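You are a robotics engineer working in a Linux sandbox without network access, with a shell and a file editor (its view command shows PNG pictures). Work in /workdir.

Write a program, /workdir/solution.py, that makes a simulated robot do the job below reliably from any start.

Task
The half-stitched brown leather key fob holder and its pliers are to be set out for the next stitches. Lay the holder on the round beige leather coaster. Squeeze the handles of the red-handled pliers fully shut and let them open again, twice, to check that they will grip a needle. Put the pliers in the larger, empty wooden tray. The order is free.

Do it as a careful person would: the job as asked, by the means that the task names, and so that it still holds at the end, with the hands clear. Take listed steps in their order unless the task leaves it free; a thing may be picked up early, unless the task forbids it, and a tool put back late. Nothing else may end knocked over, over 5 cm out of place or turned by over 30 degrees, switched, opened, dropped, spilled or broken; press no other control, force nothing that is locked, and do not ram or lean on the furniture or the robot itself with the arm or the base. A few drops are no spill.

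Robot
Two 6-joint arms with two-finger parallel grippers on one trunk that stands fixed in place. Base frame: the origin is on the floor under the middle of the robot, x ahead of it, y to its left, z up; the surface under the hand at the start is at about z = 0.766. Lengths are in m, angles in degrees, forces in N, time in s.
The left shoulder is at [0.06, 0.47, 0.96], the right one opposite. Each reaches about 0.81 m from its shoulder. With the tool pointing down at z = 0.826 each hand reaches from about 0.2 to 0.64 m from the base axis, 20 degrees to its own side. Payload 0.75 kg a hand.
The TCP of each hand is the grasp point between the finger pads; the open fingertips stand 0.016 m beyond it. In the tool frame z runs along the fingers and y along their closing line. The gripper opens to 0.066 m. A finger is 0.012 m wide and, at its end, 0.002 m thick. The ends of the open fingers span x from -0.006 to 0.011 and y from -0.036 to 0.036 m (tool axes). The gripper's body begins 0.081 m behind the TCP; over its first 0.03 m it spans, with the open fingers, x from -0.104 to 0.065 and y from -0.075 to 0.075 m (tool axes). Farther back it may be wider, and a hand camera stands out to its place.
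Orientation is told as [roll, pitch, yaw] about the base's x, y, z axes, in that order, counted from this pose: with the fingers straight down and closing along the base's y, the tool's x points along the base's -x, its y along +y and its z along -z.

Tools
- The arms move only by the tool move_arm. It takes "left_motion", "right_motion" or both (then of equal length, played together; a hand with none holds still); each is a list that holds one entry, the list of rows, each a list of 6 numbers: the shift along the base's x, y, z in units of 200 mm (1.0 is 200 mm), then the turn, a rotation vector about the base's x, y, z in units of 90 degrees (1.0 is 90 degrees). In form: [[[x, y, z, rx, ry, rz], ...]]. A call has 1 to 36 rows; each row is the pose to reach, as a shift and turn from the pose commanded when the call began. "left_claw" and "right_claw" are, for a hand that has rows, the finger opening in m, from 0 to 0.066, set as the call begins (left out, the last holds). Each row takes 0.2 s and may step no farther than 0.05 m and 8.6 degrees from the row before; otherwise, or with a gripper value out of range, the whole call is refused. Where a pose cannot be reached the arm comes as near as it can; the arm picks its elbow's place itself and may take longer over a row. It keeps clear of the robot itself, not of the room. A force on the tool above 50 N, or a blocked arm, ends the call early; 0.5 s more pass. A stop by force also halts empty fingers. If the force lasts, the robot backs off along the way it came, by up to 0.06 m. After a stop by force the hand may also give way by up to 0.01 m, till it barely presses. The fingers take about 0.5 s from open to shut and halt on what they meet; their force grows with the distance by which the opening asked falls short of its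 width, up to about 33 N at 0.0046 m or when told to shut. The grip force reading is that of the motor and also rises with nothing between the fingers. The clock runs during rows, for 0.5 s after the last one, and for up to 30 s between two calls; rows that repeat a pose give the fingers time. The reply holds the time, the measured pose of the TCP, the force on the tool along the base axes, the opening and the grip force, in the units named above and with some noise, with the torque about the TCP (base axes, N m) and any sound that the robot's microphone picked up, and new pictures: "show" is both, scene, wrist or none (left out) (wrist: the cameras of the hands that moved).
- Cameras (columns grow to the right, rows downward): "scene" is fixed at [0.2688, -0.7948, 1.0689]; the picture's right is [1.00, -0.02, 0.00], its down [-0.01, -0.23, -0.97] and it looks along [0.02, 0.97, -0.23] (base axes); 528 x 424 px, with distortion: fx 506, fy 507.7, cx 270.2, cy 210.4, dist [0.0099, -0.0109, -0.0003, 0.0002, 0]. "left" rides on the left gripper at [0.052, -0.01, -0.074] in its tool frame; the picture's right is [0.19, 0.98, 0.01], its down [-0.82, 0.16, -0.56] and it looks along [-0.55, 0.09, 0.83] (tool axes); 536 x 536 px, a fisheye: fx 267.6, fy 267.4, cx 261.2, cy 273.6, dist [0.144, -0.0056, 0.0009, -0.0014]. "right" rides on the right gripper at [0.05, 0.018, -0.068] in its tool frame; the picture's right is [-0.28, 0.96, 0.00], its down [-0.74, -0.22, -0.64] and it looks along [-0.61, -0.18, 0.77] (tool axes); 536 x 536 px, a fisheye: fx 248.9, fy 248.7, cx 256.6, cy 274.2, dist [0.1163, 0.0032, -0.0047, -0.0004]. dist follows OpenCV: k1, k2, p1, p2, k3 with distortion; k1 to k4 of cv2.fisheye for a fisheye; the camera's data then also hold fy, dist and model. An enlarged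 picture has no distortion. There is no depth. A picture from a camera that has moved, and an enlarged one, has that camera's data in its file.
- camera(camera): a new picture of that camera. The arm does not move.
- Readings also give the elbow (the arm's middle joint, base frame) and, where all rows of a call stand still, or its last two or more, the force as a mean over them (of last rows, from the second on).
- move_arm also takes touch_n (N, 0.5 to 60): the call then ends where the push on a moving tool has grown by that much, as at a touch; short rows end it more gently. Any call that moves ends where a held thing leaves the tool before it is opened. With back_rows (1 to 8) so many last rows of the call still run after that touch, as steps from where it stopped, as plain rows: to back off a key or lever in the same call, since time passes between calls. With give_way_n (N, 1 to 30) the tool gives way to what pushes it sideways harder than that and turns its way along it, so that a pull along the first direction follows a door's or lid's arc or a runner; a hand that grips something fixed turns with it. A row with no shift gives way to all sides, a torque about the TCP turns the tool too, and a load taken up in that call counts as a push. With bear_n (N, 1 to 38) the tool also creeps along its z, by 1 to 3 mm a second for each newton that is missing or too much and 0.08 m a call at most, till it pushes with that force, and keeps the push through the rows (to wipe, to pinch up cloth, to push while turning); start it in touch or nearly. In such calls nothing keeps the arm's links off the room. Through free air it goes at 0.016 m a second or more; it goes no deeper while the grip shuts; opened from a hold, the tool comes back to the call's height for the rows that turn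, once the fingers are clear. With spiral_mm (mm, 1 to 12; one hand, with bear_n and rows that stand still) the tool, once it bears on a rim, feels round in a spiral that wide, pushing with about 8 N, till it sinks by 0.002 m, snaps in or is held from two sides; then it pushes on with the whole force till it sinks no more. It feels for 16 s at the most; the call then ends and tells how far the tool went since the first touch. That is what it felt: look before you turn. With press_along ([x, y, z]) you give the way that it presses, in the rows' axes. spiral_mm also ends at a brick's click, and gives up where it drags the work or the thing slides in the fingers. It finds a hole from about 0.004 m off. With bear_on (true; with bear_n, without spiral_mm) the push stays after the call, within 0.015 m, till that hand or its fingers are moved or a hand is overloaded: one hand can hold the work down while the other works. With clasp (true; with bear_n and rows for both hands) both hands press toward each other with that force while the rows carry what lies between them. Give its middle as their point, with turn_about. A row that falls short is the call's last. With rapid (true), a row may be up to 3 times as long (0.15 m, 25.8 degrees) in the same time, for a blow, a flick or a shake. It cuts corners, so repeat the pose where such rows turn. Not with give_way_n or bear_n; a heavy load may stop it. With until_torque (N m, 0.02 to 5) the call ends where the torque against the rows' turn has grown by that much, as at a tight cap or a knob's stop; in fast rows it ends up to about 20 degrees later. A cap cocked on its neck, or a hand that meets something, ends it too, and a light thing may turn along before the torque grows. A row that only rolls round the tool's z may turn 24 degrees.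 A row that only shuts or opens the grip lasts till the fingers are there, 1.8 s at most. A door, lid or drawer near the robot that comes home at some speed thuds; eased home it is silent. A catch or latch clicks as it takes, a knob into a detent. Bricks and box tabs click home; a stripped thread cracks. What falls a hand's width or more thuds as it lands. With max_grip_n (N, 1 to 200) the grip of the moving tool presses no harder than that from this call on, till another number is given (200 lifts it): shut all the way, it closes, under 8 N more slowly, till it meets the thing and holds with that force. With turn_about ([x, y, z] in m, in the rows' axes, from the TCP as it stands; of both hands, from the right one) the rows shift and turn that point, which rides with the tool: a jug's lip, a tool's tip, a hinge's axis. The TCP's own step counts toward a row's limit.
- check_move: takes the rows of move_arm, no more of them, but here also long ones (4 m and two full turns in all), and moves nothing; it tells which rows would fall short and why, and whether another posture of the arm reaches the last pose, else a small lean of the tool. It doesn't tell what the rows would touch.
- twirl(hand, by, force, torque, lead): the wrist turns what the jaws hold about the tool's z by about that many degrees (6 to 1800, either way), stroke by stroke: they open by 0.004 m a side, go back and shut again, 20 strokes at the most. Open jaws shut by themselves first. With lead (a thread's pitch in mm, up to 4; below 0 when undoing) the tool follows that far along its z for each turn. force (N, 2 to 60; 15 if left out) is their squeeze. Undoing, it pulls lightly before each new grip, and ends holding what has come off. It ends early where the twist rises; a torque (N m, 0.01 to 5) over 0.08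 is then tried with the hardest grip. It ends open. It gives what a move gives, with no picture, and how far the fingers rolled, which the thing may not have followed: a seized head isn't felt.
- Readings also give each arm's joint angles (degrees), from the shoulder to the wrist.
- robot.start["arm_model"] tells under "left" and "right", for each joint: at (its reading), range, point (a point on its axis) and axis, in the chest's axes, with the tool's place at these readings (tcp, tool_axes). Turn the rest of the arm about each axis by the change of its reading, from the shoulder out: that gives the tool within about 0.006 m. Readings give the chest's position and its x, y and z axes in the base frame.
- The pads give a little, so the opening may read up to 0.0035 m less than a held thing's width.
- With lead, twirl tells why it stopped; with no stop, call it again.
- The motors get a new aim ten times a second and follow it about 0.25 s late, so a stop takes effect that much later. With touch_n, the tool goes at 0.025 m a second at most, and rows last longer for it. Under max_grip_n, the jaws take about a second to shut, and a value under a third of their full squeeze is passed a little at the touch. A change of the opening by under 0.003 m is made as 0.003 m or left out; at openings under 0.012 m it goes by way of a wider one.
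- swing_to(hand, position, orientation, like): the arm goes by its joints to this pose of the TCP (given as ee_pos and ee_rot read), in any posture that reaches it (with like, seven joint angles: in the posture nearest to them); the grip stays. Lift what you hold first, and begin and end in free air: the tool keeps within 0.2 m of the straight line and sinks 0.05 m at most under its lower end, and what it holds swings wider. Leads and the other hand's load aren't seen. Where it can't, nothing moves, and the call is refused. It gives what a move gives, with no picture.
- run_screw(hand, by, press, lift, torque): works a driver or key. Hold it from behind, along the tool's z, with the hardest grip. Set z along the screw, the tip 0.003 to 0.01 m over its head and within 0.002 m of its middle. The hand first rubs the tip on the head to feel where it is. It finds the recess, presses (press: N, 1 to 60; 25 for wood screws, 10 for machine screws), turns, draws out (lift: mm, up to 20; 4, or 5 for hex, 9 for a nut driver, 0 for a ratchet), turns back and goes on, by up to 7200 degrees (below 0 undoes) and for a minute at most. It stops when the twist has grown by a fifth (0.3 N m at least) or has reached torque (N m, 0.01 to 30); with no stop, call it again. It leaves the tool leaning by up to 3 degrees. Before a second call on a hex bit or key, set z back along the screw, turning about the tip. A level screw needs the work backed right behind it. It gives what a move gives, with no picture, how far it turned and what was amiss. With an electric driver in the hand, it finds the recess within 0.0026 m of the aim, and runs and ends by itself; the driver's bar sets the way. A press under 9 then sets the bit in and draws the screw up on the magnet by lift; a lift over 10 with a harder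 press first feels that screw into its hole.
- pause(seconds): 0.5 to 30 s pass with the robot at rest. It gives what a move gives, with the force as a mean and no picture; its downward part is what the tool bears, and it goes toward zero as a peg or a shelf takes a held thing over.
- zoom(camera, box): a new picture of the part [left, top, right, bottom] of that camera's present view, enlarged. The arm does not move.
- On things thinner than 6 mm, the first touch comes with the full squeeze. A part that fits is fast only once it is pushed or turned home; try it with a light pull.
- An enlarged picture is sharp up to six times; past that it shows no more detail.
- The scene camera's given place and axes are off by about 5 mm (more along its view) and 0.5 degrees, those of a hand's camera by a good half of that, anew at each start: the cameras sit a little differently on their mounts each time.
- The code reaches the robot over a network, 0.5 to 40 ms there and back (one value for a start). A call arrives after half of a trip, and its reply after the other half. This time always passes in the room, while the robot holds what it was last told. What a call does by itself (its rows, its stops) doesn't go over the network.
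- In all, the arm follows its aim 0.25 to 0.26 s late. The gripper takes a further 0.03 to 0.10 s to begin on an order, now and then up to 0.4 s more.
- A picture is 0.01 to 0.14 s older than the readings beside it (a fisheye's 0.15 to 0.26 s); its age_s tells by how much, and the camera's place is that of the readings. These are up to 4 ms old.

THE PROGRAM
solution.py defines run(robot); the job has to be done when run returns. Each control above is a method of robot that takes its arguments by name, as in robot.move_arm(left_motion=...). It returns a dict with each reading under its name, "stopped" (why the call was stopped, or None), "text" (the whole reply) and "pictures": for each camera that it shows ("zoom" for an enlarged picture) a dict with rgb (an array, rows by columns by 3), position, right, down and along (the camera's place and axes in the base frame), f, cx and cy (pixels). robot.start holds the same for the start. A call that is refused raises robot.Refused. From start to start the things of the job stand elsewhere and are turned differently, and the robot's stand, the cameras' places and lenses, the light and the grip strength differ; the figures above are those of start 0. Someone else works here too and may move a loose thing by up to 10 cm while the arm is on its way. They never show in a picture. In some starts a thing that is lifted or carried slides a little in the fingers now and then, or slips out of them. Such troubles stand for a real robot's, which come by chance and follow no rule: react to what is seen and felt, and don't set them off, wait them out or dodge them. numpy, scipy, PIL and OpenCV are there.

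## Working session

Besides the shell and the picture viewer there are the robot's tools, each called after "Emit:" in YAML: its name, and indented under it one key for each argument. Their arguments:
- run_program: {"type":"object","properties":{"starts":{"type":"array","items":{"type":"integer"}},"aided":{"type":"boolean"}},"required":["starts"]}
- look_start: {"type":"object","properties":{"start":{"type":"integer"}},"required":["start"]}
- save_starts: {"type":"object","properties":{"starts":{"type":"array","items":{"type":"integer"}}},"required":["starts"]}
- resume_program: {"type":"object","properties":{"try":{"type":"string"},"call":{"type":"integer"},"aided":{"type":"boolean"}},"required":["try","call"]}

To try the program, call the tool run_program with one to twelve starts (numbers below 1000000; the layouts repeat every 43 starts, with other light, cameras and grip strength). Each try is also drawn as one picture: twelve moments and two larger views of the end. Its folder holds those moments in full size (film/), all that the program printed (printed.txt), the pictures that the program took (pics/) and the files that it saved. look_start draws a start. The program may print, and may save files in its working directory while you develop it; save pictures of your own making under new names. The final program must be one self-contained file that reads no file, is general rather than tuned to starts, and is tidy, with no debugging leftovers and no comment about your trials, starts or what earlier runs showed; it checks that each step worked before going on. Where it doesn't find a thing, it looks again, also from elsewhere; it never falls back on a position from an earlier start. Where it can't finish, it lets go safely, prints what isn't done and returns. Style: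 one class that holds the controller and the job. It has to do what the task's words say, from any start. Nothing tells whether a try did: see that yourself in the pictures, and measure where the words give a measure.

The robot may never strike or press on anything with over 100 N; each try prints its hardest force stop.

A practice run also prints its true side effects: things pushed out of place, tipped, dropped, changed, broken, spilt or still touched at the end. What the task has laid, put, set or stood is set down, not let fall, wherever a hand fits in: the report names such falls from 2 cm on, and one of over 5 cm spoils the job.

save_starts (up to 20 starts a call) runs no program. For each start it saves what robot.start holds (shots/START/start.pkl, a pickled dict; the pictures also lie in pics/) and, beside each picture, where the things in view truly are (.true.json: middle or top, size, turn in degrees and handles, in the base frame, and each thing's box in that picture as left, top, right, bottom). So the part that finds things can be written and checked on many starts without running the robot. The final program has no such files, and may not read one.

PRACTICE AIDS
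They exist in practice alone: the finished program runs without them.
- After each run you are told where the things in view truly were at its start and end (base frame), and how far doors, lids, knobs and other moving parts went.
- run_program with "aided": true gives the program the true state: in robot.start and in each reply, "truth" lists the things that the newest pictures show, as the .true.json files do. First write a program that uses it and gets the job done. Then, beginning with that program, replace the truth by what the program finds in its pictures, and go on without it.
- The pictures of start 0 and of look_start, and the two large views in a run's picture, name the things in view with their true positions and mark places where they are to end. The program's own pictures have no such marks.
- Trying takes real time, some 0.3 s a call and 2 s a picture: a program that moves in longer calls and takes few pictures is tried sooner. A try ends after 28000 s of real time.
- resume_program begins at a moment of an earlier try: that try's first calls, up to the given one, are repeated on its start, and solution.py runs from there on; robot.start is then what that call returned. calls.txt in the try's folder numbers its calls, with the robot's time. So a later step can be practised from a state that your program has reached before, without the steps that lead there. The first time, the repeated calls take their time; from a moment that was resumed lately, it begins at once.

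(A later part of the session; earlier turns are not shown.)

```bash
cd /workdir && sed -n 420,840p solution.py
```

```text
        model, picture = self.state["arm_model"][hand], self.state["pictures"][hand]
        points = np.array(model["point"])
        tcp, axes = self.reading(hand)
        camera_axes = rotation(rotation_vector(np.array([picture[k] for k in ("right", "down", "along")]).T))
        return SimpleNamespace(
            shoulder=points[1] + self.state["chest position"],
            upper=length(points[3] - points[1]), fore=length(points[5] - points[3]),
            hand=length(model["tcp"] - points[5]), max_lean=model["range"][1][1] * DEG + UPPER_ARM_KINK,
            mount=axes.T @ (picture["position"] - tcp), mount_axes=axes.T @ camera_axes,
            errors=np.zeros(8), bench=None, views=[], matches=np.zeros((0, 8)),
            overview=[], things={}, load=None)

    def locate_work(self):
        """Roughly where the work lies: on the scene camera's line of sight, as far out as the hands wait."""
        scene = self.state["pictures"]["scene"]
        origin, sight = np.array(scene["position"][:2]), unit(np.array(scene["along"][:2]))
        depths = [dot(self.reading(hand)[0][:2] - origin, sight) for hand in SIDE]
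        return origin + sight * np.clip(0.8, min(depths), max(depths))

    # ---------------------------------------------------------------------------------- kinematics

    def reading(self, hand, state=None):
        """The TCP and the tool's axes as the motors tell them."""
        state = state or self.state
        axes = Rotation.from_euler("xyz", state[hand + "_ee_rot"], degrees=True).as_matrix() @ DOWNWARD
        return np.array(state[hand + "_ee_pos"]), axes

    def posture(self, hand, tcp, axes):
        """The elbow-up posture for TCP poses: the angle, axis and pivot of each joint."""
        arm = self.arms[hand]
        wrist = tcp - arm.hand * axes[..., 2]
        span = wrist - arm.shoulder
        stretch, radius, outward = length(span), length(span[..., :2]), unit(span * [1, 1, 0])
        cosine = (stretch ** 2 + arm.upper ** 2 - arm.fore ** 2) / (2 * stretch * arm.upper)
        lean = np.arctan2(radius, span[..., 2]) - np.arccos(np.clip(cosine, -1, 1))
        upper = np.sin(lean)[..., None] * outward + np.cos(lean)[..., None] * UP
        elbow = arm.shoulder + arm.upper * upper
        fore, across = unit(wrist - elbow), np.cross(UP, outward)
        fold, bend = (np.arccos(np.clip(dot(fore, link), -1, 1)) for link in (upper, axes[..., 2]))
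        waist = np.arctan2(span[..., 1], span[..., 0])
        joint_axes = np.broadcast_arrays(UP, across, across, fore, unit(np.cross(fore, axes[..., 2])), axes[..., 2])
        pivots = np.broadcast_arrays(arm.shoulder, arm.shoulder, elbow, wrist, wrist, wrist)
        spin = np.stack(joint_axes, axis=-1)
        shift = np.stack([np.cross(a, tcp - p) for a, p in zip(joint_axes, pivots)], axis=-1)
        return SimpleNamespace(angles=np.stack([waist, lean, fold, 0 * bend, bend, 0 * bend], axis=-1),
                               waist=waist, lean=lean, bend=bend, stretch=stretch, radius=radius,
                               spin=spin, shift=shift)

    def corrected(self, hand, tcp, axes, sign=1):
        """Turns read TCP poses into true ones or, with sign -1, true ones into read ones."""
        posture = self.posture(hand, tcp, axes)
        errors = sign * np.r_[0, self.arms[hand].errors[:5]]
        return tcp + posture.shift @ errors, rotation(posture.spin @ errors) @ axes

    def pose(self, hand):
        tcp, axes = self.corrected(hand, *self.reading(hand))
        return tcp + axes @ TIP, axes

    def to_reading(self, hand, tip, axes):
        return self.corrected(hand, tip - axes @ TIP, axes, -1)

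    # --------------------------------------------------------------------------------- calibration

    def add_view(self, hand, shot):
        """Files a hand's picture with its pose, and matches it with the most alike of the earlier ones."""
        arm, picture = self.arms[hand], shot["pictures"][hand]
        tcp, axes = self.reading(hand, shot)
        posture = self.posture(hand, tcp, axes)
        clear = clear_pixels(picture, arm.mount, arm.mount_axes, shot[hand + "_opening"])
        view = SimpleNamespace(hand=hand, picture=picture, tcp=tcp, axes=axes, spin=posture.spin,
                               shift=posture.shift, clear=clear, tones=np.log(picture["rgb"] + np.float32(10)))
        view.rays, view.marks = features(picture, clear)
        unlike = {k: length(old.tcp - tcp) + 0.1 * length(rotation_vector(old.axes.T @ axes))
                  for k, old in enumerate(arm.views) if length(old.tcp - tcp) > 0.025}
        for k in sorted(unlike, key=unlike.get)[:4]:
            rays = matched_rays(arm.views[k], view)
            arm.matches = np.r_[arm.matches, np.c_[np.tile([k, len(arm.views)], (len(rays), 1)), rays]]
        arm.views.append(view)
        return view

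    def cameras(self, hand, views, errors):
        """The true places and axes of the camera in these views, if the readings have these errors."""
        arm, joints = self.arms[hand], np.r_[0, errors[:5]]
        axes = rotation([v.spin @ joints for v in views]) @ np.array([v.axes for v in views])
        places = np.array([v.tcp + v.shift @ joints for v in views]) + axes @ arm.mount
        return places, axes @ arm.mount_axes @ rotation(errors[5:8])

    def calibrate(self, hand):
        """Fits the errors of the readings and the height of the bench to all matched features, once they show it."""
        arm = self.arms[hand]
        first, second = arm.matches[:, :2].astype(int).T

        def sight_lines(x):
            places, axes = self.cameras(hand, arm.views, x)
            return (places[first], apply(axes[first], arm.matches[:, 2:5]),
                    places[second], apply(axes[second], arm.matches[:, 5:8]))

        def misses(x):
            """By how many pixels the two sight lines of each match miss each other."""
            p, a, q, b = sight_lines(x)
            across_a, across_b = np.cross(q - p, a), np.cross(q - p, b)
            return 260 * dot(across_a, b) / np.hypot(length(across_a), length(across_b))

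        def misses_on_bench(x):
            """The same, and by how many pixels they fail to meet on the bench."""
            p, a, q, b = sight_lines(x)
            spot = p + a * ((x[8] - p[:, 2]) / np.minimum(a[:, 2], -0.01))[:, None]
            return np.r_[misses(x), 180 * dot(np.cross(unit(spot - q), b), unit(np.cross(q - p, b)))]

        tolerances = [1.0, 0.5, 0.5]
        if arm.bench is None:
            for tolerance in np.geomspace(20, 0.5, 10):
                arm.errors = robust_step(misses, arm.errors, tolerance, ERROR_SPREAD)
            p, a, q, b = sight_lines(arm.errors)
            normal = np.cross(a, b)
            depth = dot(np.cross(q - p, b), normal) / (dot(normal, normal) + 1e-12)
            heights = (p[:, 2] + depth * a[:, 2])[(length(normal) > 0.15) & (a[:, 2] < -0.6) & (depth < 0.6)]
            if len(heights) < 40:
                arm.errors = np.zeros(8)
                return
            arm.bench = max(heights, key=lambda z: np.sum(np.abs(heights - z) < 0.003))
            tolerances = np.geomspace(2, 0.5, 10)
        x = np.r_[arm.errors, arm.bench]
        for tolerance in tolerances:
            x = robust_step(misses_on_bench, x, tolerance, np.r_[ERROR_SPREAD, 10.0])
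        arm.errors, arm.bench = x[:8], x[8]

    # ------------------------------------------------------------------------------------- finding

    def project(self, view, points, height):
        """The sight lines of a view to plane points at a height over the bench, and their pixels."""
        arm = self.arms[view.hand]
        (place,), (axes,) = self.cameras(view.hand, [view], arm.errors)
        rays = at_height(points, arm.bench + height) - place
        return rays, to_pixels(view.picture, rays @ axes)

    def blend(self, views, plane, height, blur, measure):
        """Measures something on a level plane in each view, and blends the results, the steepest views foremost."""
        total, weights = 0.0, 0.0
        for view in views:
            rays, pixels = self.project(view, plane, height)
            seen = cv2.GaussianBlur(sample(view.clear, pixels), (0, 0), blur) > 0.9
            weight = seen * np.clip(-unit(rays)[..., 2], 0, 1) ** 16
            total, weights = total + weight[..., None] * measure(sample(view.tones, pixels), rays), weights + weight
        return np.float32(total / np.maximum(weights, 1e-30)[..., None]), weights > 1e-15

    def slopes(self, views, colour, plane, height, blur):
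        """For each point of a level plane: the step in colour across it, if it is seen, and the camera's slant."""
        def measure(tones, rays):
            image = cv2.GaussianBlur(tones @ colour, (0, 0), blur)
            return np.dstack([*np.gradient(image * 2.5 * blur), rays[..., :2] / rays[..., 2:]])

        values, seen = self.blend(views, plane, height, blur, measure)
        return values[..., :2], seen, values[..., 2:]

    def candidates(self, shape, views, centre, half, lift):
        """The best few rough places of a shape within half of centre, as x, y, yaw and size."""
        step, border = 0.002, 80
        plane = grid(centre, np.asarray(half) + border * step, step)
        directions = heading(np.arange(16) * np.pi / 8).astype(np.float32)
        votes = []
        for part in shape.layers:
            slope, _, slant = self.slopes(views, shape.colour, plane, lift + part.z, 1.1)
            slope = slope / np.hypot(length(slope), shape.contrast)[..., None]
            votes.append([part.rectify(slope @ d) ** 3 * (np.digitize(slant @ d, part.shown) == 1) for d in directions])
        inner = plane[border:-border, border:-border]
        rows, columns = inner.shape[:2]
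        settings = combinations(shape.yaws, shape.sizes)
        best, winner = np.full((rows, columns), -np.inf, np.float32), np.zeros((rows, columns), int)
        for index, (yaw, size) in enumerate(settings):
            score = np.zeros_like(best)
            for part, vote in zip(shape.layers, votes):
                cells = np.rint(turned(part.edges[:, :2], yaw) * size / step).astype(int) + border
                bins = np.rint((part.edges[:, 2] + yaw) * 8 / np.pi).astype(int) % 16
                for (i, j), k in zip(cells, bins):
                    score += vote[k][i:i + rows, j:j + columns]
            winner[score > best] = index
            best = np.maximum(best, score)
        found = []
        for _ in range(4):
            cell = np.unravel_index(best.argmax(), best.shape)
            found.append(np.r_[inner[cell], settings[winner[cell]]])
            best[length(inner - inner[cell]) < 0.02] = -np.inf
        return found

    def fit(self, shape, views, guess, lift):
        """Lays a shape exactly on the edges near a rough place; its score tells how well they agree."""
        step = 0.0006
        extent = max(length(part.edges[:, :2]).max() for part in shape.layers)
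        plane = grid(guess[:2], 1.25 * extent + 0.015, step)
        scale = 0.002 * np.array([1, 1, 1 / extent, 1 / extent])
        sights = np.array([self.project(view, guess[:2], 0.0)[0] for view in views])
        slant = min(sights[:, :2] / sights[:, 2:], key=length)
        shown = [part.edges[np.digitize(heading(part.edges[:, 2] + guess[2]) @ slant, part.shown) == 1]
                 for part in shape.layers]

        def probe(x, fields):
            """For each edge point: the step in colour across it, along it, and whether it is seen."""
            rows = []
            for part, edges, (slope, seen, _) in zip(shape.layers, shown, fields):
                cells = ((x[:2] + x[3] * turned(edges[:, :2], x[2]) - plane[0, 0]) / step).T
                values = np.stack([map_coordinates(slope[..., k], cells, order=1) for k in (0, 1)], axis=-1)
                values = part.rectify(turned(values, -edges[:, 2] - x[2]))
                rows.append(np.c_[values, map_coordinates(seen, cells, order=0)])
            return np.concatenate(rows).T

        def misfit(change):
            across = probe(x + change * scale, fields)[0]
            return 2e-4 * dot(change, change) - np.tanh(across / (4 * shape.contrast)).mean()

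        x = np.array(guess, float)
        for blur in (3.0, 1.3):
            fields = [self.slopes(views, shape.colour, plane, lift + part.z * x[3], blur) for part in shape.layers]
            x = x + scale * minimize(misfit, np.zeros(4), method="Nelder-Mead",
                                     options={"initial_simplex": np.eye(5, 4) - 0.2, "xatol": 0.02, "fatol": 1e-4}).x
            if blur == 3.0:
                across, along, seen = probe(x, fields)
        agreement = (across / np.sqrt(across ** 2 + along ** 2 + shape.contrast ** 2)) ** 3
        support = np.mean(agreement * seen) * (shape.sizes[0] - 0.1 < x[3] < shape.sizes[-1] + 0.15)
        return SimpleNamespace(xy=x[:2], yaw=x[2], size=x[3], lift=lift,
                               seen=seen.mean(), support=support, score=support / max(seen.mean(), 0.7))

    def fits(self, name, views, centre, half, lift=0.0):
        """The convincing fits of a thing within half of centre and by lift over the bench, the best first."""
        shape, known = SHAPES[name], self.arms[views[0].hand].things.get(name)
        found = [self.fit(shape, views, guess, lift) for guess in self.candidates(shape, views, centre, half, lift)]
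        found = [thing for thing in found if not known or abs(thing.size - known.size) < 0.16]
        return sorted((thing for thing in found if thing.score >= shape.sure), key=lambda thing: -thing.score)

    def note(self, hand, name, thing):
        """Keeps where a hand saw a thing; the other hand keeps a sighting of its own unless the thing has moved."""
        thing.witness = hand
        theirs = self.arms[other(hand)].things.get(name, thing)
        if theirs.witness == hand or displacement(name, theirs, thing) > 0.03:
            self.arms[other(hand)].things[name] = thing
        self.arms[hand].things[name] = thing

    def photograph(self, hand):
        return self.command(hand, np.zeros((1, 6)), show="wrist")

    def look(self, hand):
        view = self.add_view(hand, self.photograph(hand))
        self.calibrate(hand)
        return view

    def hide(self, view, name, thing):
        """Blanks a thing out of a view, so that it does not count against what lies beneath it."""
        _, pixels = self.project(view, outline(name, thing), thing.lift + np.array([[0.0], [0.014]]))
        cv2.fillConvexPoly(view.clear, cv2.convexHull(pixels.reshape(-1, 2).astype(np.int32)), 0)

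    def refit(self, name, view):
        """Fits a thing near where it is known to be, and tells how far from there it came out."""
        known = self.arms[view.hand].things[name]
        thing = self.fit(SHAPES[name], [view], np.r_[known.xy, known.yaw, known.size], known.lift)
        return thing, displacement(name, known, thing)

    def spot(self, name, view):
        """Finds a thing in a view: by a part of it if it has stayed in place, else by most of it."""
        things = self.arms[view.hand].things
        if name == "coaster":
            self.hide(view, "holder", things["holder"])
        if name == "holder":
            things[name].lift = self.floor(view.hand, things[name].xy)
        thing, shift = self.refit(name, view)
        if thing.support / max(thing.seen, 0.3) < SHAPES[name].in_place or shift > 0.01:
            found = self.fits(name, [view], things[name].xy, 0.14, things[name].lift)
            if not found:
                return False
            thing = found[0]
        if name == "pliers":  # they look larger when they lie or lean on something
            shift = (things[name].size / thing.size - 1) * self.project(view, thing.xy, thing.lift)[0]
            thing = placed(things[name], thing.xy + shift[:2], thing.yaw, max(thing.lift + shift[2], 0.0))
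        self.note(view.hand, name, thing)
        return True

    def inspect(self, hand, *names):
        """Looks for things from above the first one, from up to three sides, and failing that all over the bench."""
        arm = self.arms[hand]
        self.park(other(hand))
        for turn in (0, 50 * DEG, -50 * DEG):
            middle = at_height(outline(names[0], arm.things[names[0]]).mean(axis=0), arm.bench + LOOKOUT)
            yaw = self.posture(hand, middle, DOWNWARD).waist + turn
            self.travel(hand, middle - at_height(0.04 * heading(yaw), 0.0), tool_axes(yaw))
            view = self.look(hand)
            names = [name for name in names if not self.spot(name, view)]
            if not names:
                return
        self.survey(names)

    def scan(self, hand, sector, shift):
        """Photographs a sector of a hand's reach from above, keeping off the tall things at the back of the bench."""
        arm, side, height, shots = self.arms[hand], SIDE[hand], self.high(), []
        for radius, bearing, yaw, pitch in SURVEY + shift:
            xy = arm.shoulder[:2] + (radius if sector < 0 else min(radius, 0.45)) * heading(side * (sector + bearing))
            self.travel(hand, at_height(xy, height), tool_axes(side * (sector + yaw), pitch))
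            shots.append(self.photograph(hand))
        if not arm.views:
            arm.mount = mount_from_fingers([shot["pictures"][hand] for shot in shots], arm.mount, arm.mount_axes)
        arm.overview += [self.add_view(hand, shot) for shot in shots]
        self.calibrate(hand)

    def sweep(self, extent, shift):
        """Scans with each hand its sector nearest to the work and all others within extent of it."""
        self.withdraw()
        for hand in self.hands:
            arm = self.arms[hand]
            arm.overview = []
            distances = length(arm.shoulder[:2] + 0.4 * heading(SIDE[hand] * SECTORS) - self.focus)
            for k in np.argsort(distances)[:max(1, np.sum(distances < extent))]:
                self.scan(hand, SECTORS[k], shift)
            self.park(hand)
        self.hands = [hand for hand in self.hands if self.arms[hand].bench is not None] or self.hands

    def survey(self, names):
        """Searches the bench for these things, if need be again from other places and farther afield."""
        for extent, shift in ((0.42, [0, 0, 0, 0]), (0.55, [0, -7, -30, -5]), (0.7, [-0.01, 6, 25, 10])):
            self.sweep(extent, np.multiply(shift, [1, DEG, DEG, DEG]))
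            if self.arms[self.hands[0]].bench is not None:
                names = [name for name in names if not self.discover(name, extent + 0.15)]
            if not names:
                self.chart_room(extent + 0.15)
                return
        raise LookupError("not found: " + ", ".join(names))

    def discover(self, name, half):
        """Notes the sweep's best sightings of a thing within half of the focus, and tells whether there are any."""
        sightings = [(self.merit(hand, name, thing), hand, thing) for hand in self.hands
                     for thing in self.fits(name, self.arms[hand].overview, self.focus, half)]
        sightings = sorted((s for s in sightings if s[0] >= SHAPES[name].sure), key=lambda s: s[0])
        for _, hand, thing in sightings:
            self.note(hand, name, thing)
        return bool(sightings)

    def merit(self, hand, name, thing):
        """The score of a sighting; a tray or coaster must show in several views, and be neither patterned nor grey."""
        shape, views = SHAPES[name], self.arms[hand].overview
        if name not in BASES.values():
            return thing.score
        scores = [self.fit(shape, views[k::2], np.r_[thing.xy, thing.yaw, thing.size], 0.0).score for k in (0, 1)]
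        inside = grid(thing.xy, 0.55 * shape.outline[:, 1].max(), 0.002)
        slope, seen, _ = self.slopes(views, LIGHTNESS, inside, 0.002, 1.1)
        edges = np.median(cv2.dilate(np.where(seen, length(slope), 1), np.ones((11, 11))))
        warmth = np.median(self.blend(views, inside, 0.002, 1.1, lambda tones, _: tones)[0] @ WARMTH)
        return np.mean(scores) - max(edges - 0.1, 0) - 0.6 * max(0.55 - warmth, 0)

    def chart_room(self, half):
        """Charts the needles and other loose things by the grey lines that they make on the wood; threads are dark."""
        plane = grid(self.focus, half, 0.001)
        bare = np.ones(plane.shape[:2], bool)
        for arm in map(self.arms.get, self.hands):
            values, seen = self.blend(arm.overview, plane, 0.0005, 6.0, lambda tones, _: streaks(tones))
            (grey, dark), (usual_grey, usual_dark) = np.moveaxis(values, -1, 0), np.percentile(values[seen], 40, axis=0)
            marks = np.uint8((grey > 2.5 * usual_grey + 0.005) & (dark - usual_dark < 5.5 * grey))
            for name, thing in arm.things.items():
                corners = np.int32((outline(name, thing) - plane[0, 0])[:, ::-1] * 1000)
                cv2.polylines(cv2.fillConvexPoly(marks, corners, 0), [corners], True, 0, 20)
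            _, labels, stats, _ = cv2.connectedComponentsWithStats(marks)
            bare &= (labels == 0) | (stats[labels, cv2.CC_STAT_AREA] < 40)
        self.room = 0.001 * cv2.distanceTransform(np.uint8(bare), cv2.DIST_L2, 5)

    # -------------------------------------------------------------------------------------- moving

    def command(self, hand, rows, **options):
        """Plays rows of shifts and rotation vectors, counted from the present command."""
        scaled = rows / np.repeat([0.2, 90 * DEG], 3)
        reply = self.robot.move_arm(**{hand + "_motion": [scaled.tolist()]}, **options)
        self.state.update(reply)
        if reply["stopped"]:
            raise RuntimeError(f"the {hand} hand was stopped: {reply['stopped']}")
        return reply

    def lead(self, hand):
        """How far the command of each joint is ahead of the joint, judged by the motors' torque."""
        tcp, axes = self.reading(hand)
        posture = self.posture(hand, tcp, axes)
        levers = posture.shift - np.cross(posture.spin.T, self.arms[hand].hand * axes[:, 2]).T
        force, torque = (np.array(self.state[hand + key]) for key in ("_contact_force", "_wrist_torque"))
        return -np.r_[force @ levers[:, :3], torque @ posture.spin[:, 3:]] * SOFTNESS

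    def coordinates(self, hand, tip, axes):
        """A pose as six numbers that can be blended without winding the wrist past its stop."""
        lean, yaw = lean_and_yaw(axes)
        waist = self.posture(hand, tip, axes).waist
        return np.r_[tip, turned(lean[:2], -yaw), waist + wrap(yaw - waist)]

    def rows_along(self, hand, path):
        """Rows that lead the soft joints along a path of coordinates, ahead by what their friction takes."""
        arm = self.arms[hand]
        frames = rotation(path[:, 5:] * UP) @ rotation(at_height(path[:, 3:5], 0.0)) @ DOWNWARD
        tcps, frames = self.to_reading(hand, path[:, :3], frames)
        spans = tcps - arm.hand * frames[..., 2] - arm.shoulder
        room = np.sqrt(MAX_STRETCH ** 2 - spans[:, 2] ** 2)
        tcps -= unit(spans * [1, 1, 0]) * np.maximum(length(spans[:, :2]) - room, 0)[:, None]
        tcps[0], frames[0] = self.reading(hand)
        posture = self.posture(hand, tcps, frames)
        limits = (FRICTION + FRICTION_PER_REACH * posture.radius[:, None, None]) * SOFTNESS
        leads = [self.lead(hand)]
        excess = leads[0] - np.clip(leads[0], *limits[0])
        limits += [np.minimum(excess, 0), np.maximum(excess, 0)]
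        for step, limit in zip(np.diff(posture.angles, axis=0), limits[1:]):
            leads.append(np.clip(leads[-1] + 10 * step, *limit))
        tcps = tcps + apply(posture.shift, leads)
        frames = rotation(apply(posture.spin, leads)) @ frames
        steps = np.diff(np.c_[tcps, rotation_vector(frames @ frames[0].T)], axis=0)
        parts = 1 + np.maximum(length(steps[:, :3]) / 0.048, length(steps[:, 3:]) / (8.3 * DEG)).astype(int)
        return np.cumsum(np.repeat(steps / parts[:, None], parts, axis=0), axis=0)[:36]

    def move(self, hand, tip, axes, pace=BRISK, bow=(0.0, 0.0)):
        """Moves to a pose, starting and ending softly."""
        start, goal = self.coordinates(hand, *self.pose(hand)), self.coordinates(hand, tip, axes)
        steps = np.diff(curve(start, goal, bow, np.linspace(0, 1, 21)), axis=0)
        count = 1.57 * max(length(steps[:, :3]).sum(), length(steps[:, 3:]).sum() / 3.2) / pace
        legs = 1 + int(count / 28)
        share = (1 - np.cos(np.linspace(0, np.pi, 3 + int(count / legs)))) / 2
        for leg in range(legs):
            self.command(hand, self.rows_along(hand, curve(start, goal, bow, (leg + np.r_[share, 1]) / legs)))

    def settle(self, hand, tip, axes, tolerance):
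        """Moves to a pose and corrects what is left of the error across the bench."""
        for _ in range(4):
            self.move(hand, tip, axes, CALM)
```

```bash
cd /workdir && sed -n 840,1253p solution.py
```

```text
            self.move(hand, tip, axes, CALM)
            if length((self.pose(hand)[0] - tip) * [1, 1, 0.3]) < tolerance:
                break

    def move_to_height(self, hand, z, pace=BRISK):
        tip, axes = self.pose(hand)
        self.move(hand, at_height(tip[:2], z), axes, pace)

    def travel(self, hand, tip, axes):
        """Goes up, across and down; the way across lies as high as the higher end and bends round the shoulder."""
        start = self.pose(hand)[0]
        turn = self.posture(hand, tip, DOWNWARD).waist - self.posture(hand, start, DOWNWARD).waist
        if tip[2] > start[2] + 0.02:
            self.move_to_height(hand, tip[2])
        height = start[2] if tip[2] < start[2] - 0.03 else tip[2]
        self.move(hand, at_height(tip[:2], height), axes, bow=(-0.03 * turn * abs(turn), 0.0))
        if height > tip[2]:
            self.move(hand, tip, axes)

    def high(self):
        """A height at which the tips are clear of all that stands on the bench."""
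        bench = self.arms[self.hands[0]].bench
        return bench + HIGH if bench is not None else self.robot.start[self.hands[0] + "_ee_pos"][2] + 0.025

    def park(self, hand):
        place = np.array([PARK[0], SIDE[hand] * PARK[1], self.high()])
        if length(self.pose(hand)[0] - place) > 0.03:
            self.travel(hand, place, DOWNWARD)

    def relax(self, hand, share):
        """Takes the command a share of the way back to where the hand is, so that it no longer presses."""
        posture, lead = self.posture(hand, *self.reading(hand)), share * self.lead(hand)
        self.command(hand, -np.outer([0.5, 1], np.r_[posture.shift @ lead, posture.spin @ lead]))

    def grip(self, hand, opening, force=200):
        """Opens or shuts the fingers, and tells the opening at which they came to rest."""
        self.command(hand, np.zeros((5, 6)), max_grip_n=force, **{hand + "_claw": opening})
        return self.state[hand + "_opening"]

    # ------------------------------------------------------------------------------------ planning

    def floor(self, hand, xy):
        """How high over the bench fingertips come to stand around plane points."""
        tray, coaster = (self.arms[hand].things[name] for name in ("tray", "coaster"))
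        return (TRAY_FLOOR * tray.size * (depth_inside(tray, xy) > 0)
                + COASTER_TOP * coaster.size * (length(xy - coaster.xy) < COASTER_RADIUS + 0.01))

    def grasp_pose(self, hand, thing, grasp, above=0.0):
        """The hand's poses for grasps on a thing, or that far above them."""
        yaw = thing.yaw + grasp.yaw + grasp.skew
        xy = thing.xy + thing.size * turned(np.stack([grasp.x, grasp.y], axis=-1), thing.yaw)
        lowest_corner = TIP_HALF_WIDTH * np.abs(np.sin(grasp.pitch)) + grasp.opening / 2 * np.abs(np.sin(grasp.roll))
        z = self.floor(hand, xy) + grasp.height + lowest_corner + above
        # The finger nearer to the robot rides a little higher, lest it catch on the bench's edge.
        roll = grasp.roll + 1.2 * DEG * np.sin(yaw - self.front.inward)
        return at_height(xy, self.arms[hand].bench + z), tool_axes(yaw, grasp.pitch, roll)

    def clearance(self, hand, tip, axes, opening):
        """The room that the gripper has to spare at poses: to the tray's walls, the bench and the robot's plate."""
        arm, tray = self.arms[hand], self.arms[hand].things["tray"]
        rim = arm.bench + TRAY_RIM * tray.size + 0.012
        fingers, body = gripper_corners(tip, axes, opening)
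        depth, above_rim = depth_inside(tray, fingers[..., :12, :2]), fingers[..., :12, 2] > rim
        walls = np.maximum(np.min(depth + above_rim, axis=-1), np.min(above_rim - depth - TRAY_WALL, axis=-1))
        beneath = np.where(depth_inside(tray, body[..., :2]) > -0.035, rim, arm.bench + 0.018)
        rooms = [walls - 0.004, np.min(body[..., 2] - beneath, axis=-1)]
        tcp, read_axes = self.to_reading(hand, tip, axes)
        for corners in [fingers, body] + gripper_corners(tcp + read_axes @ TIP, read_axes, opening):
            beside = (corners[..., :2] * [1, SIDE[hand]] - PLATE_CORNER) @ heading(np.arange(3) * 45 * DEG).T
            rooms.append(np.maximum(beside, corners[..., 2:] - PLATE_TOP).min(axis=-2).max(axis=-1))
        return np.min(rooms, axis=0)

    def hazard(self, points, margin):
        """From 1 where one of the plane points meets a loose thing, toward 0 where all keep off by many margins."""
        cells = np.moveaxis((points - self.focus) * 1000 + len(self.room) / 2, -1, 0)
        return np.exp(-map_coordinates(self.room, cells, order=0).min(axis=-1) / margin)

    def brink(self, points):
        """Above 1 where the middle of plane points is much nearer to the bench's edge than tray and coaster are."""
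        return np.maximum((self.front.xy - points.mean(axis=-2)) @ heading(self.front.inward), 0) / 0.06

    def strain(self, hand, thing, grasp, above=0.0):
        """How awkward grasps are; infinite if out of reach or without room for the gripper."""
        arm = self.arms[hand]
        tip, axes = self.grasp_pose(hand, thing, grasp)
        posture = self.posture(hand, *self.to_reading(hand, tip, axes))
        raised = self.posture(hand, *self.to_reading(hand, tip + 0.025 * UP, axes))
        stretch = np.maximum(posture.stretch, raised.stretch)
        twist = np.abs(wrap(lean_and_yaw(axes)[1] - posture.waist))
        clearance = self.clearance(hand, tip + above * UP, axes, grasp.opening)
        possible = ((stretch < MAX_STRETCH) & (posture.lean < arm.max_lean - 1.5 * DEG) & (posture.radius > 0.13)
                    & (np.abs(posture.bend - 67 * DEG) < 52 * DEG) & (twist < 145 * DEG) & (clearance > 0))
        cost = (np.exp((stretch - MAX_STRETCH) / 0.008) + np.exp((posture.lean - arm.max_lean) / (3 * DEG))
                + (twist / (150 * DEG)) ** 4 + np.exp(-clearance / 0.004)
                + 4 * self.hazard(gripper_corners(tip, axes, grasp.opening)[0][..., :4, :2], 0.008))
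        return np.where(possible, cost, np.inf)

    def plan(self, grip, targets, hand):
        """The cheapest of a hand's grasps and the target that suits it; the cost is infinite if there is none."""
        grasps = grip.grasps.copy()
        grasps.cost += self.strain(hand, self.arms[hand].things[grip.name], grasps)
        grasps = grasps[np.argsort(grasps.cost)[:120]]
        places, cost = (targets if np.isfinite(grasps.cost[0]) else self.in_place)(hand, grip.name)
        cost = cost + grasps.cost[:, None] + self.strain(hand, places, squared_up(grasps)[:, None])
        i, k = np.unravel_index(cost.argmin(), cost.shape)
        return SimpleNamespace(cost=cost[i, k], hand=hand, grip=grip, grasp=grasps[i], targets=targets,
                               place=placed(places, places.xy[k], places.yaw[k]))

    def choose(self, ways, hand=None):
        """The plan for the first way that works, by this hand if it can."""
        for grip, targets in ways:
            for hands in ([hand], self.hands) if hand else (self.hands,):
                plan = min((self.plan(grip, targets, each) for each in hands), key=lambda plan: plan.cost)
                if np.isfinite(plan.cost):
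                    return plan
        raise LookupError(f"no hand reaches the {ways[0][0].name}")

    def ways(self, name):
        """How to grip a thing and where to bring it: straight to its base, or else by way of the bench."""
        if name == "pliers":
            return [(ONE_HANDLE, self.in_tray), (ONE_HANDLE, self.on_the_way)]
        return [(BOTH_EDGES, self.on_coaster), (BOTH_EDGES, self.on_the_way), (EDGE_AND_DOME, self.on_the_way)]

    def in_place(self, hand, name):
        """Like the other targets, gives places for a thing and their costs: here just the one it has."""
        thing = self.arms[hand].things[name]
        return placed(thing, thing.xy[None], np.r_[thing.yaw]), np.zeros(1)

    def in_tray(self, hand, name):
        """Places well inside the tray, best where a hand has room to squeeze the handles."""
        thing, tray = (self.arms[hand].things[key] for key in (name, "tray"))
        x, y, yaw = combinations(np.arange(-2, 3) * 0.012, (-0.015, 0, 0.015), np.arange(0, 360, 10) * DEG).T
        xy = tray.xy + turned(np.c_[x, y] + 0.03 * thing.size * heading(yaw), tray.yaw)
        room = depth_inside(tray, outline(name, placed(thing, xy, tray.yaw + yaw))).min(axis=-1)
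        roomy = room > 0.01
        places = placed(thing, xy[roomy], tray.yaw + yaw[roomy])
        squeeze = np.min([self.strain(each, places, BOTH_HANDLES.plain[:, None]) for each in self.hands], axis=(0, 1))
        return places, (0.02 / room[roomy]) ** 2 + np.minimum(3 * squeeze, 20)

    def on_coaster(self, hand, name):
        thing, coaster = (self.arms[hand].things[key] for key in (name, "coaster"))
        turn = np.arange(-170, 181, 10) * DEG
        return placed(thing, np.tile(coaster.xy, (len(turn), 1)), thing.yaw + turn), (turn / np.pi) ** 2

    def on_the_way(self, hand, name):
        """Places on the bare bench from which one of the hands can bring a thing to its base."""
        thing, tray = (self.arms[hand].things[key] for key in (name, "tray"))
        x, y, turn = combinations(*[np.arange(-11, 12) * 0.02] * 2, np.arange(-160, 181, 20) * DEG).T
        xy, yaw = thing.xy + np.c_[x, y], thing.yaw + turn
        points = ground(name, placed(thing, xy, yaw))
        cost = (10 * self.hazard(points, 0.012) + 5 * self.brink(points) ** 2 + (turn / np.pi) ** 2
                + 6 * length(points.mean(axis=1) - ground(name, thing).mean(axis=0)))
        barred = depth_inside(tray, points) > -0.025
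        for key in {"coaster", "holder", "pliers"} - {name}:
            barred |= length(points - outline(key, self.arms[hand].things[key]).mean(axis=0)) < 0.065
        cost[barred.any(axis=1)] = np.inf
        best = np.argsort(cost)[:500]
        places, onward = placed(thing, xy[best], yaw[best]), []
        grip, goal = self.ways(name)[0]
        grasps = grip.plain[:, None]
        for taker in self.hands:
            goals, goal_cost = goal(taker, name)
            delivery = np.min(goal_cost + self.strain(taker, goals, grasps), axis=1, keepdims=True)
            astray = placed(thing, places.xy + 0.02 * unit(places.xy - self.arms[taker].shoulder[:2]), places.yaw)
            pickup = 3 * self.strain(taker, places, grasps) + np.minimum(self.strain(taker, astray, grasps), 5)
            onward.append(grasps.cost + pickup + delivery)
        return places, cost[best] + np.min(onward, axis=(0, 1))

    def load_at(self, hand, tip, yaw):
        """Where the thing that a hand holds is, with the tip at such places and the tool turned by yaw."""
        arm = self.arms[hand]
        grasp, origin = arm.load.grasp, arm.load.origin
        xy = tip[..., :2] - origin.size * turned([grasp.x, grasp.y], yaw - grasp.yaw)
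        return placed(origin, xy, yaw - grasp.yaw, tip[..., 2] - arm.bench)

    def route(self, hand, place):
        """The bow of a way over bare bench, where a slip does no harm, and whether it crosses the tray's wall."""
        load, tray = self.arms[hand].load, self.arms[hand].things["tray"]
        start = self.coordinates(hand, *self.pose(hand))
        goal = self.coordinates(hand, *self.grasp_pose(hand, place, load.grasp))
        bows = combinations(np.arange(-10, 11) * 0.015, np.arange(-4, 5) * 0.015)
        paths = curve(start, goal, bows, np.linspace(0, 1, 31))
        passed = self.load_at(hand, paths[..., :3], paths[..., 5])
        points = ground(load.name, passed)
        depth = depth_inside(tray, points)
        over_wall = (depth.max(axis=-1) > -0.015) & (depth.min(axis=-1) < 0)
        strain = np.minimum(self.strain(hand, passed, load.grasp, CARRY), 10) / 10
        risk = 0.1 + 4 * self.hazard(points, 0.012) + self.brink(points) ** 2 + np.maximum(over_wall, strain ** 2)
        best = np.argmin(dot(risk[:, 1:], length(np.diff(paths[..., :2], axis=1))))
        return bows[best], over_wall[best].any()

    # ------------------------------------------------------------------------------------ handling

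    def approach(self, name, ways, hand):
        """Brings open fingers to just above a thing, looking at each height; starts over if it has moved."""
        level, in_doubt = 0, True
        for _ in range(16):
            if level < 2:
                plan = self.choose(ways, hand)
            hand, thing = plan.hand, self.arms[plan.hand].things[name]
            tip, axes = self.grasp_pose(hand, thing, plan.grasp, (HOVER, 0.06, 0.035, 0.0)[level])
            offset = self.coordinates(hand, tip, axes) - self.coordinates(hand, *self.pose(hand))
            if length(offset[:2]) + 0.04 * length(offset[3:]) > (np.inf, 0.07, 0.03, 0.012)[level]:
                level = 0
                continue
            if level == 3:
                return plan
            if level == 0:
                self.park(other(hand))
                self.travel(hand, tip, axes)
            else:
                self.move(hand, tip, axes, CALM)
            level += 1
            if not self.spot(name, self.look(hand)) and in_doubt:
                self.inspect(hand, name)
                level, in_doubt = 0, displacement(name, thing, self.arms[hand].things[name]) > 0.005
        raise RuntimeError(f"the hand does not come to rest over the {name}")

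    def touch_down(self, hand, thing, grasp):
        """Goes down a little beyond a grasp's pose, eases off, and tells how far above that pose it was halted."""
        tip, axes = self.grasp_pose(hand, thing, grasp)
        self.settle(hand, tip + 0.013 * UP, axes, 0.002)
        for share in (0.9, 0.4):
            self.move(hand, tip - PRESS * UP, axes, GENTLE)
            halt = self.pose(hand)[0][2]
            self.relax(hand, share)
            if self.pose(hand)[0][2] < halt + 0.0015:
                break
        return halt - tip[2]

    def straddle(self, name, ways, hand):
        """Sets the fingertips down on both sides of the part to be gripped."""
        plan = self.approach(name, ways, hand)
        if plan.grasp.opening < OPEN:
            self.grip(plan.hand, plan.grasp.opening)
        height = self.touch_down(plan.hand, self.arms[plan.hand].things[name], plan.grasp)
        if height > 0.005:
            raise RuntimeError(f"the fingers were halted {height * 1000:.0f} mm too high at the {name}")
        return plan

    def clasp(self, plan):
        """Shuts the fingers, and checks by their opening that they have the right part between them."""
        grip, size = plan.grip, self.arms[plan.hand].things[plan.grip.name].size
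        width = self.grip(plan.hand, 0.0, grip.force)
        if not grip.widths[0] < width / size < grip.widths[1]:
            self.grip(plan.hand, plan.grasp.opening)
            raise RuntimeError(f"the fingers shut to {width * 1000:.0f} mm at the {grip.name}")

    def rise(self, hand):
        """Draws the fingers up and clear of what they held, and opens them fully."""
        bench = self.arms[hand].bench
        if bench is not None and self.pose(hand)[0][2] < bench + 0.04:
            self.move_to_height(hand, bench + 0.05, 0.012)
        if bench is not None and self.pose(hand)[0][2] < bench + HOVER - 0.02:
            self.move_to_height(hand, bench + HOVER)
        if self.state[hand + "_opening"] < OPEN - 0.004:
            self.grip(hand, OPEN)

    def carried(self, hand):
        """Where the thing that a hand holds is now."""
        tip, axes = self.pose(hand)
        return self.load_at(hand, tip, lean_and_yaw(axes)[1])

    def carry_to(self, hand, place):
        """Carries the load to above a place, no higher than it must."""
        arm = self.arms[hand]
        bow, over_wall = self.route(hand, place)
        tip, axes = self.grasp_pose(hand, place, arm.load.grasp, CARRY)
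        tip[2] += over_wall * TRAY_RIM * arm.things["tray"].size - self.floor(hand, tip[:2])
        for _ in range(2):
            if self.pose(hand)[0][2] < tip[2] - 0.005:
                self.move_to_height(hand, tip[2], 0.012)
        self.move(hand, tip, axes, STEADY, bow)
        if self.state[hand + "_opening"] < EMPTY:
            raise RuntimeError(f"the {arm.load.name} slipped out")

    def check_tray(self, hand):
        """Makes sure, by the little that shows around the load, that the tray has not been moved."""
        view = self.look(hand)
        self.hide(view, self.arms[hand].load.name, self.carried(hand))
        tray, shift = self.refit("tray", view)
        if tray.seen > 0.12 and (tray.support < 0.45 * tray.seen or shift > 0.015):
            raise RuntimeError("the tray is no longer where it was")

    def shed_threads(self, hand, grasp):
        """Looks whether the holder follows the open fingers on a thread; if so, presses it down to lever that off."""
        holder, press = self.arms[hand].things["holder"], grasp.copy()
        press.x, press.y, press.height, press.pitch = 0.004, -0.012, HOLDER_TOP * holder.size, grasp.pitch / 2
        self.move_to_height(hand, self.arms[hand].bench + 0.04, 0.012)
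        for _ in range(3):
            self.move(hand, *self.grasp_pose(hand, holder, press, 0.022), CALM)
            if self.spot("holder", self.look(hand)):
                break
            for opening, above in ((OPEN, 0.012), (0.014, -0.014)):
                self.grip(hand, opening)
                self.move(hand, *self.grasp_pose(hand, holder, press, above), GENTLE)
            self.grip(hand, OPEN)

    def release(self, hand):
        """Opens the fingers and draws them up, noting for both hands that the load lies below them."""
        load, thing = self.arms[hand].load, self.carried(hand)
        has_threads = load.name == "holder" and self.state[hand + "_opening"] > EMPTY
        del self.arms[other(hand)].things[load.name]
        self.note(hand, load.name, placed(thing, thing.xy, thing.yaw, self.floor(hand, self.pose(hand)[0][:2])))
        self.arms[hand].load = None
        self.grip(hand, load.grasp.opening)
        if has_threads:
            self.shed_threads(hand, load.grasp)
        self.rise(hand)

    def transfer(self, name):
        """Takes a thing and sets it down on its base, or on the way there."""
        hand = self.choose(self.ways(name)).hand
        self.inspect(hand, BASES[name])
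        plan = self.straddle(name, self.ways(name), hand)
        hand, arm = plan.hand, self.arms[plan.hand]
        self.set_down_by.pop(name, None)
        self.clasp(plan)
        arm.load = SimpleNamespace(name=name, grasp=squared_up(plan.grasp), origin=arm.things[name])
        self.carry_to(hand, plan.place)
        if plan.targets == self.in_tray:
            self.check_tray(hand)
        if self.touch_down(hand, plan.place, arm.load.grasp) > 0.012:
            raise RuntimeError(f"the {name} met something on the way down")
        self.release(hand)
        if plan.targets != self.on_the_way:
            self.set_down_by[name] = hand

    def let_go(self):
        """After a trouble: puts back what is still held, and lifts both hands clear."""
        for hand, arm in self.arms.items():
            with suppress(RuntimeError, self.robot.Refused):
                if arm.load and self.grip(hand, 0.0) > EMPTY:
                    self.carry_to(hand, arm.load.origin)
                    self.touch_down(hand, arm.load.origin, arm.load.grasp)
            with suppress(RuntimeError, self.robot.Refused):
                if arm.load:
                    self.release(hand)
                self.rise(hand)

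    # ------------------------------------------------------------------------------------- the job

    def find_things(self):
        """Finds all four things, and takes the line from the tray to the coaster for the front of the bench."""
        self.survey(list(SHAPES))
        tray, coaster = (self.arms[self.hands[0]].things[name].xy for name in ("tray", "coaster"))
        middle, normal = (tray + coaster) / 2, turned(coaster - tray, np.pi / 2)
        away = middle - np.clip(middle, self.arms["right"].shoulder[:2], self.arms["left"].shoulder[:2])
        self.front = SimpleNamespace(xy=middle, inward=np.arctan2(*(normal * dot(normal, away))[::-1]))
        return True

    def deliver(self, name):
        """Tells whether a thing lies on its base, set down there by hand; if not, brings it a step nearer."""
        hand = self.set_down_by.get(name)
        if hand:
            self.inspect(hand, name, BASES[name])
            thing, base = (self.arms[hand].things[key] for key in (name, BASES[name]))
            if name == "pliers" and depth_inside(base, outline(name, thing)).min() > -0.003:
                return True
            if name == "holder" and length(thing.xy - base.xy) < 0.014:
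                return True
        self.transfer(name)
        return False

    def test_pliers(self):
        """Squeezes the handles shut and lets them open, till that has been done twice."""
        if self.squeezes == 2:
            return True
        if not any(np.isfinite(self.plan(BOTH_HANDLES, self.in_place, hand).cost) for hand in self.hands):
            self.transfer("pliers")
            return False
        plan = self.straddle("pliers", [(BOTH_HANDLES, self.in_place)], None)
        while self.squeezes < 2:
            self.clasp(plan)
            self.squeezes += 1
            self.grip(plan.hand, OPEN)
            if not self.spot("pliers", self.look(plan.hand)):
                raise RuntimeError("the handles are not seen open between the fingers")
        self.rise(plan.hand)
        return True

    def withdraw(self):
        for hand in SIDE:
            self.park(hand)
        return True

    def attempt(self, step):
        """Repeats a step till it tells that it is done, or till a thing is lost or out of reach."""
        for _ in range(12):
            try:
                if step():
                    return True
            except (RuntimeError, LookupError, self.robot.Refused) as trouble:
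                print("Trouble:", trouble)
                self.let_go()
                if isinstance(trouble, LookupError):
                    break
        return False

    def run(self):
        steps = {"put the pliers in the tray": lambda: self.deliver("pliers"),
                 "squeeze the pliers shut twice": self.test_pliers,
                 "lay the holder on the coaster": lambda: self.deliver("holder")}
        undone = list(steps)
        if self.attempt(self.find_things):
            for _ in range(2):  # the second round sees whether it all still holds
                undone = [task for task, step in steps.items() if not self.attempt(step)]
        self.attempt(self.withdraw)
        for task in undone:
            print("Not done:", task)


def run(robot):
    Job(robot).run()
```

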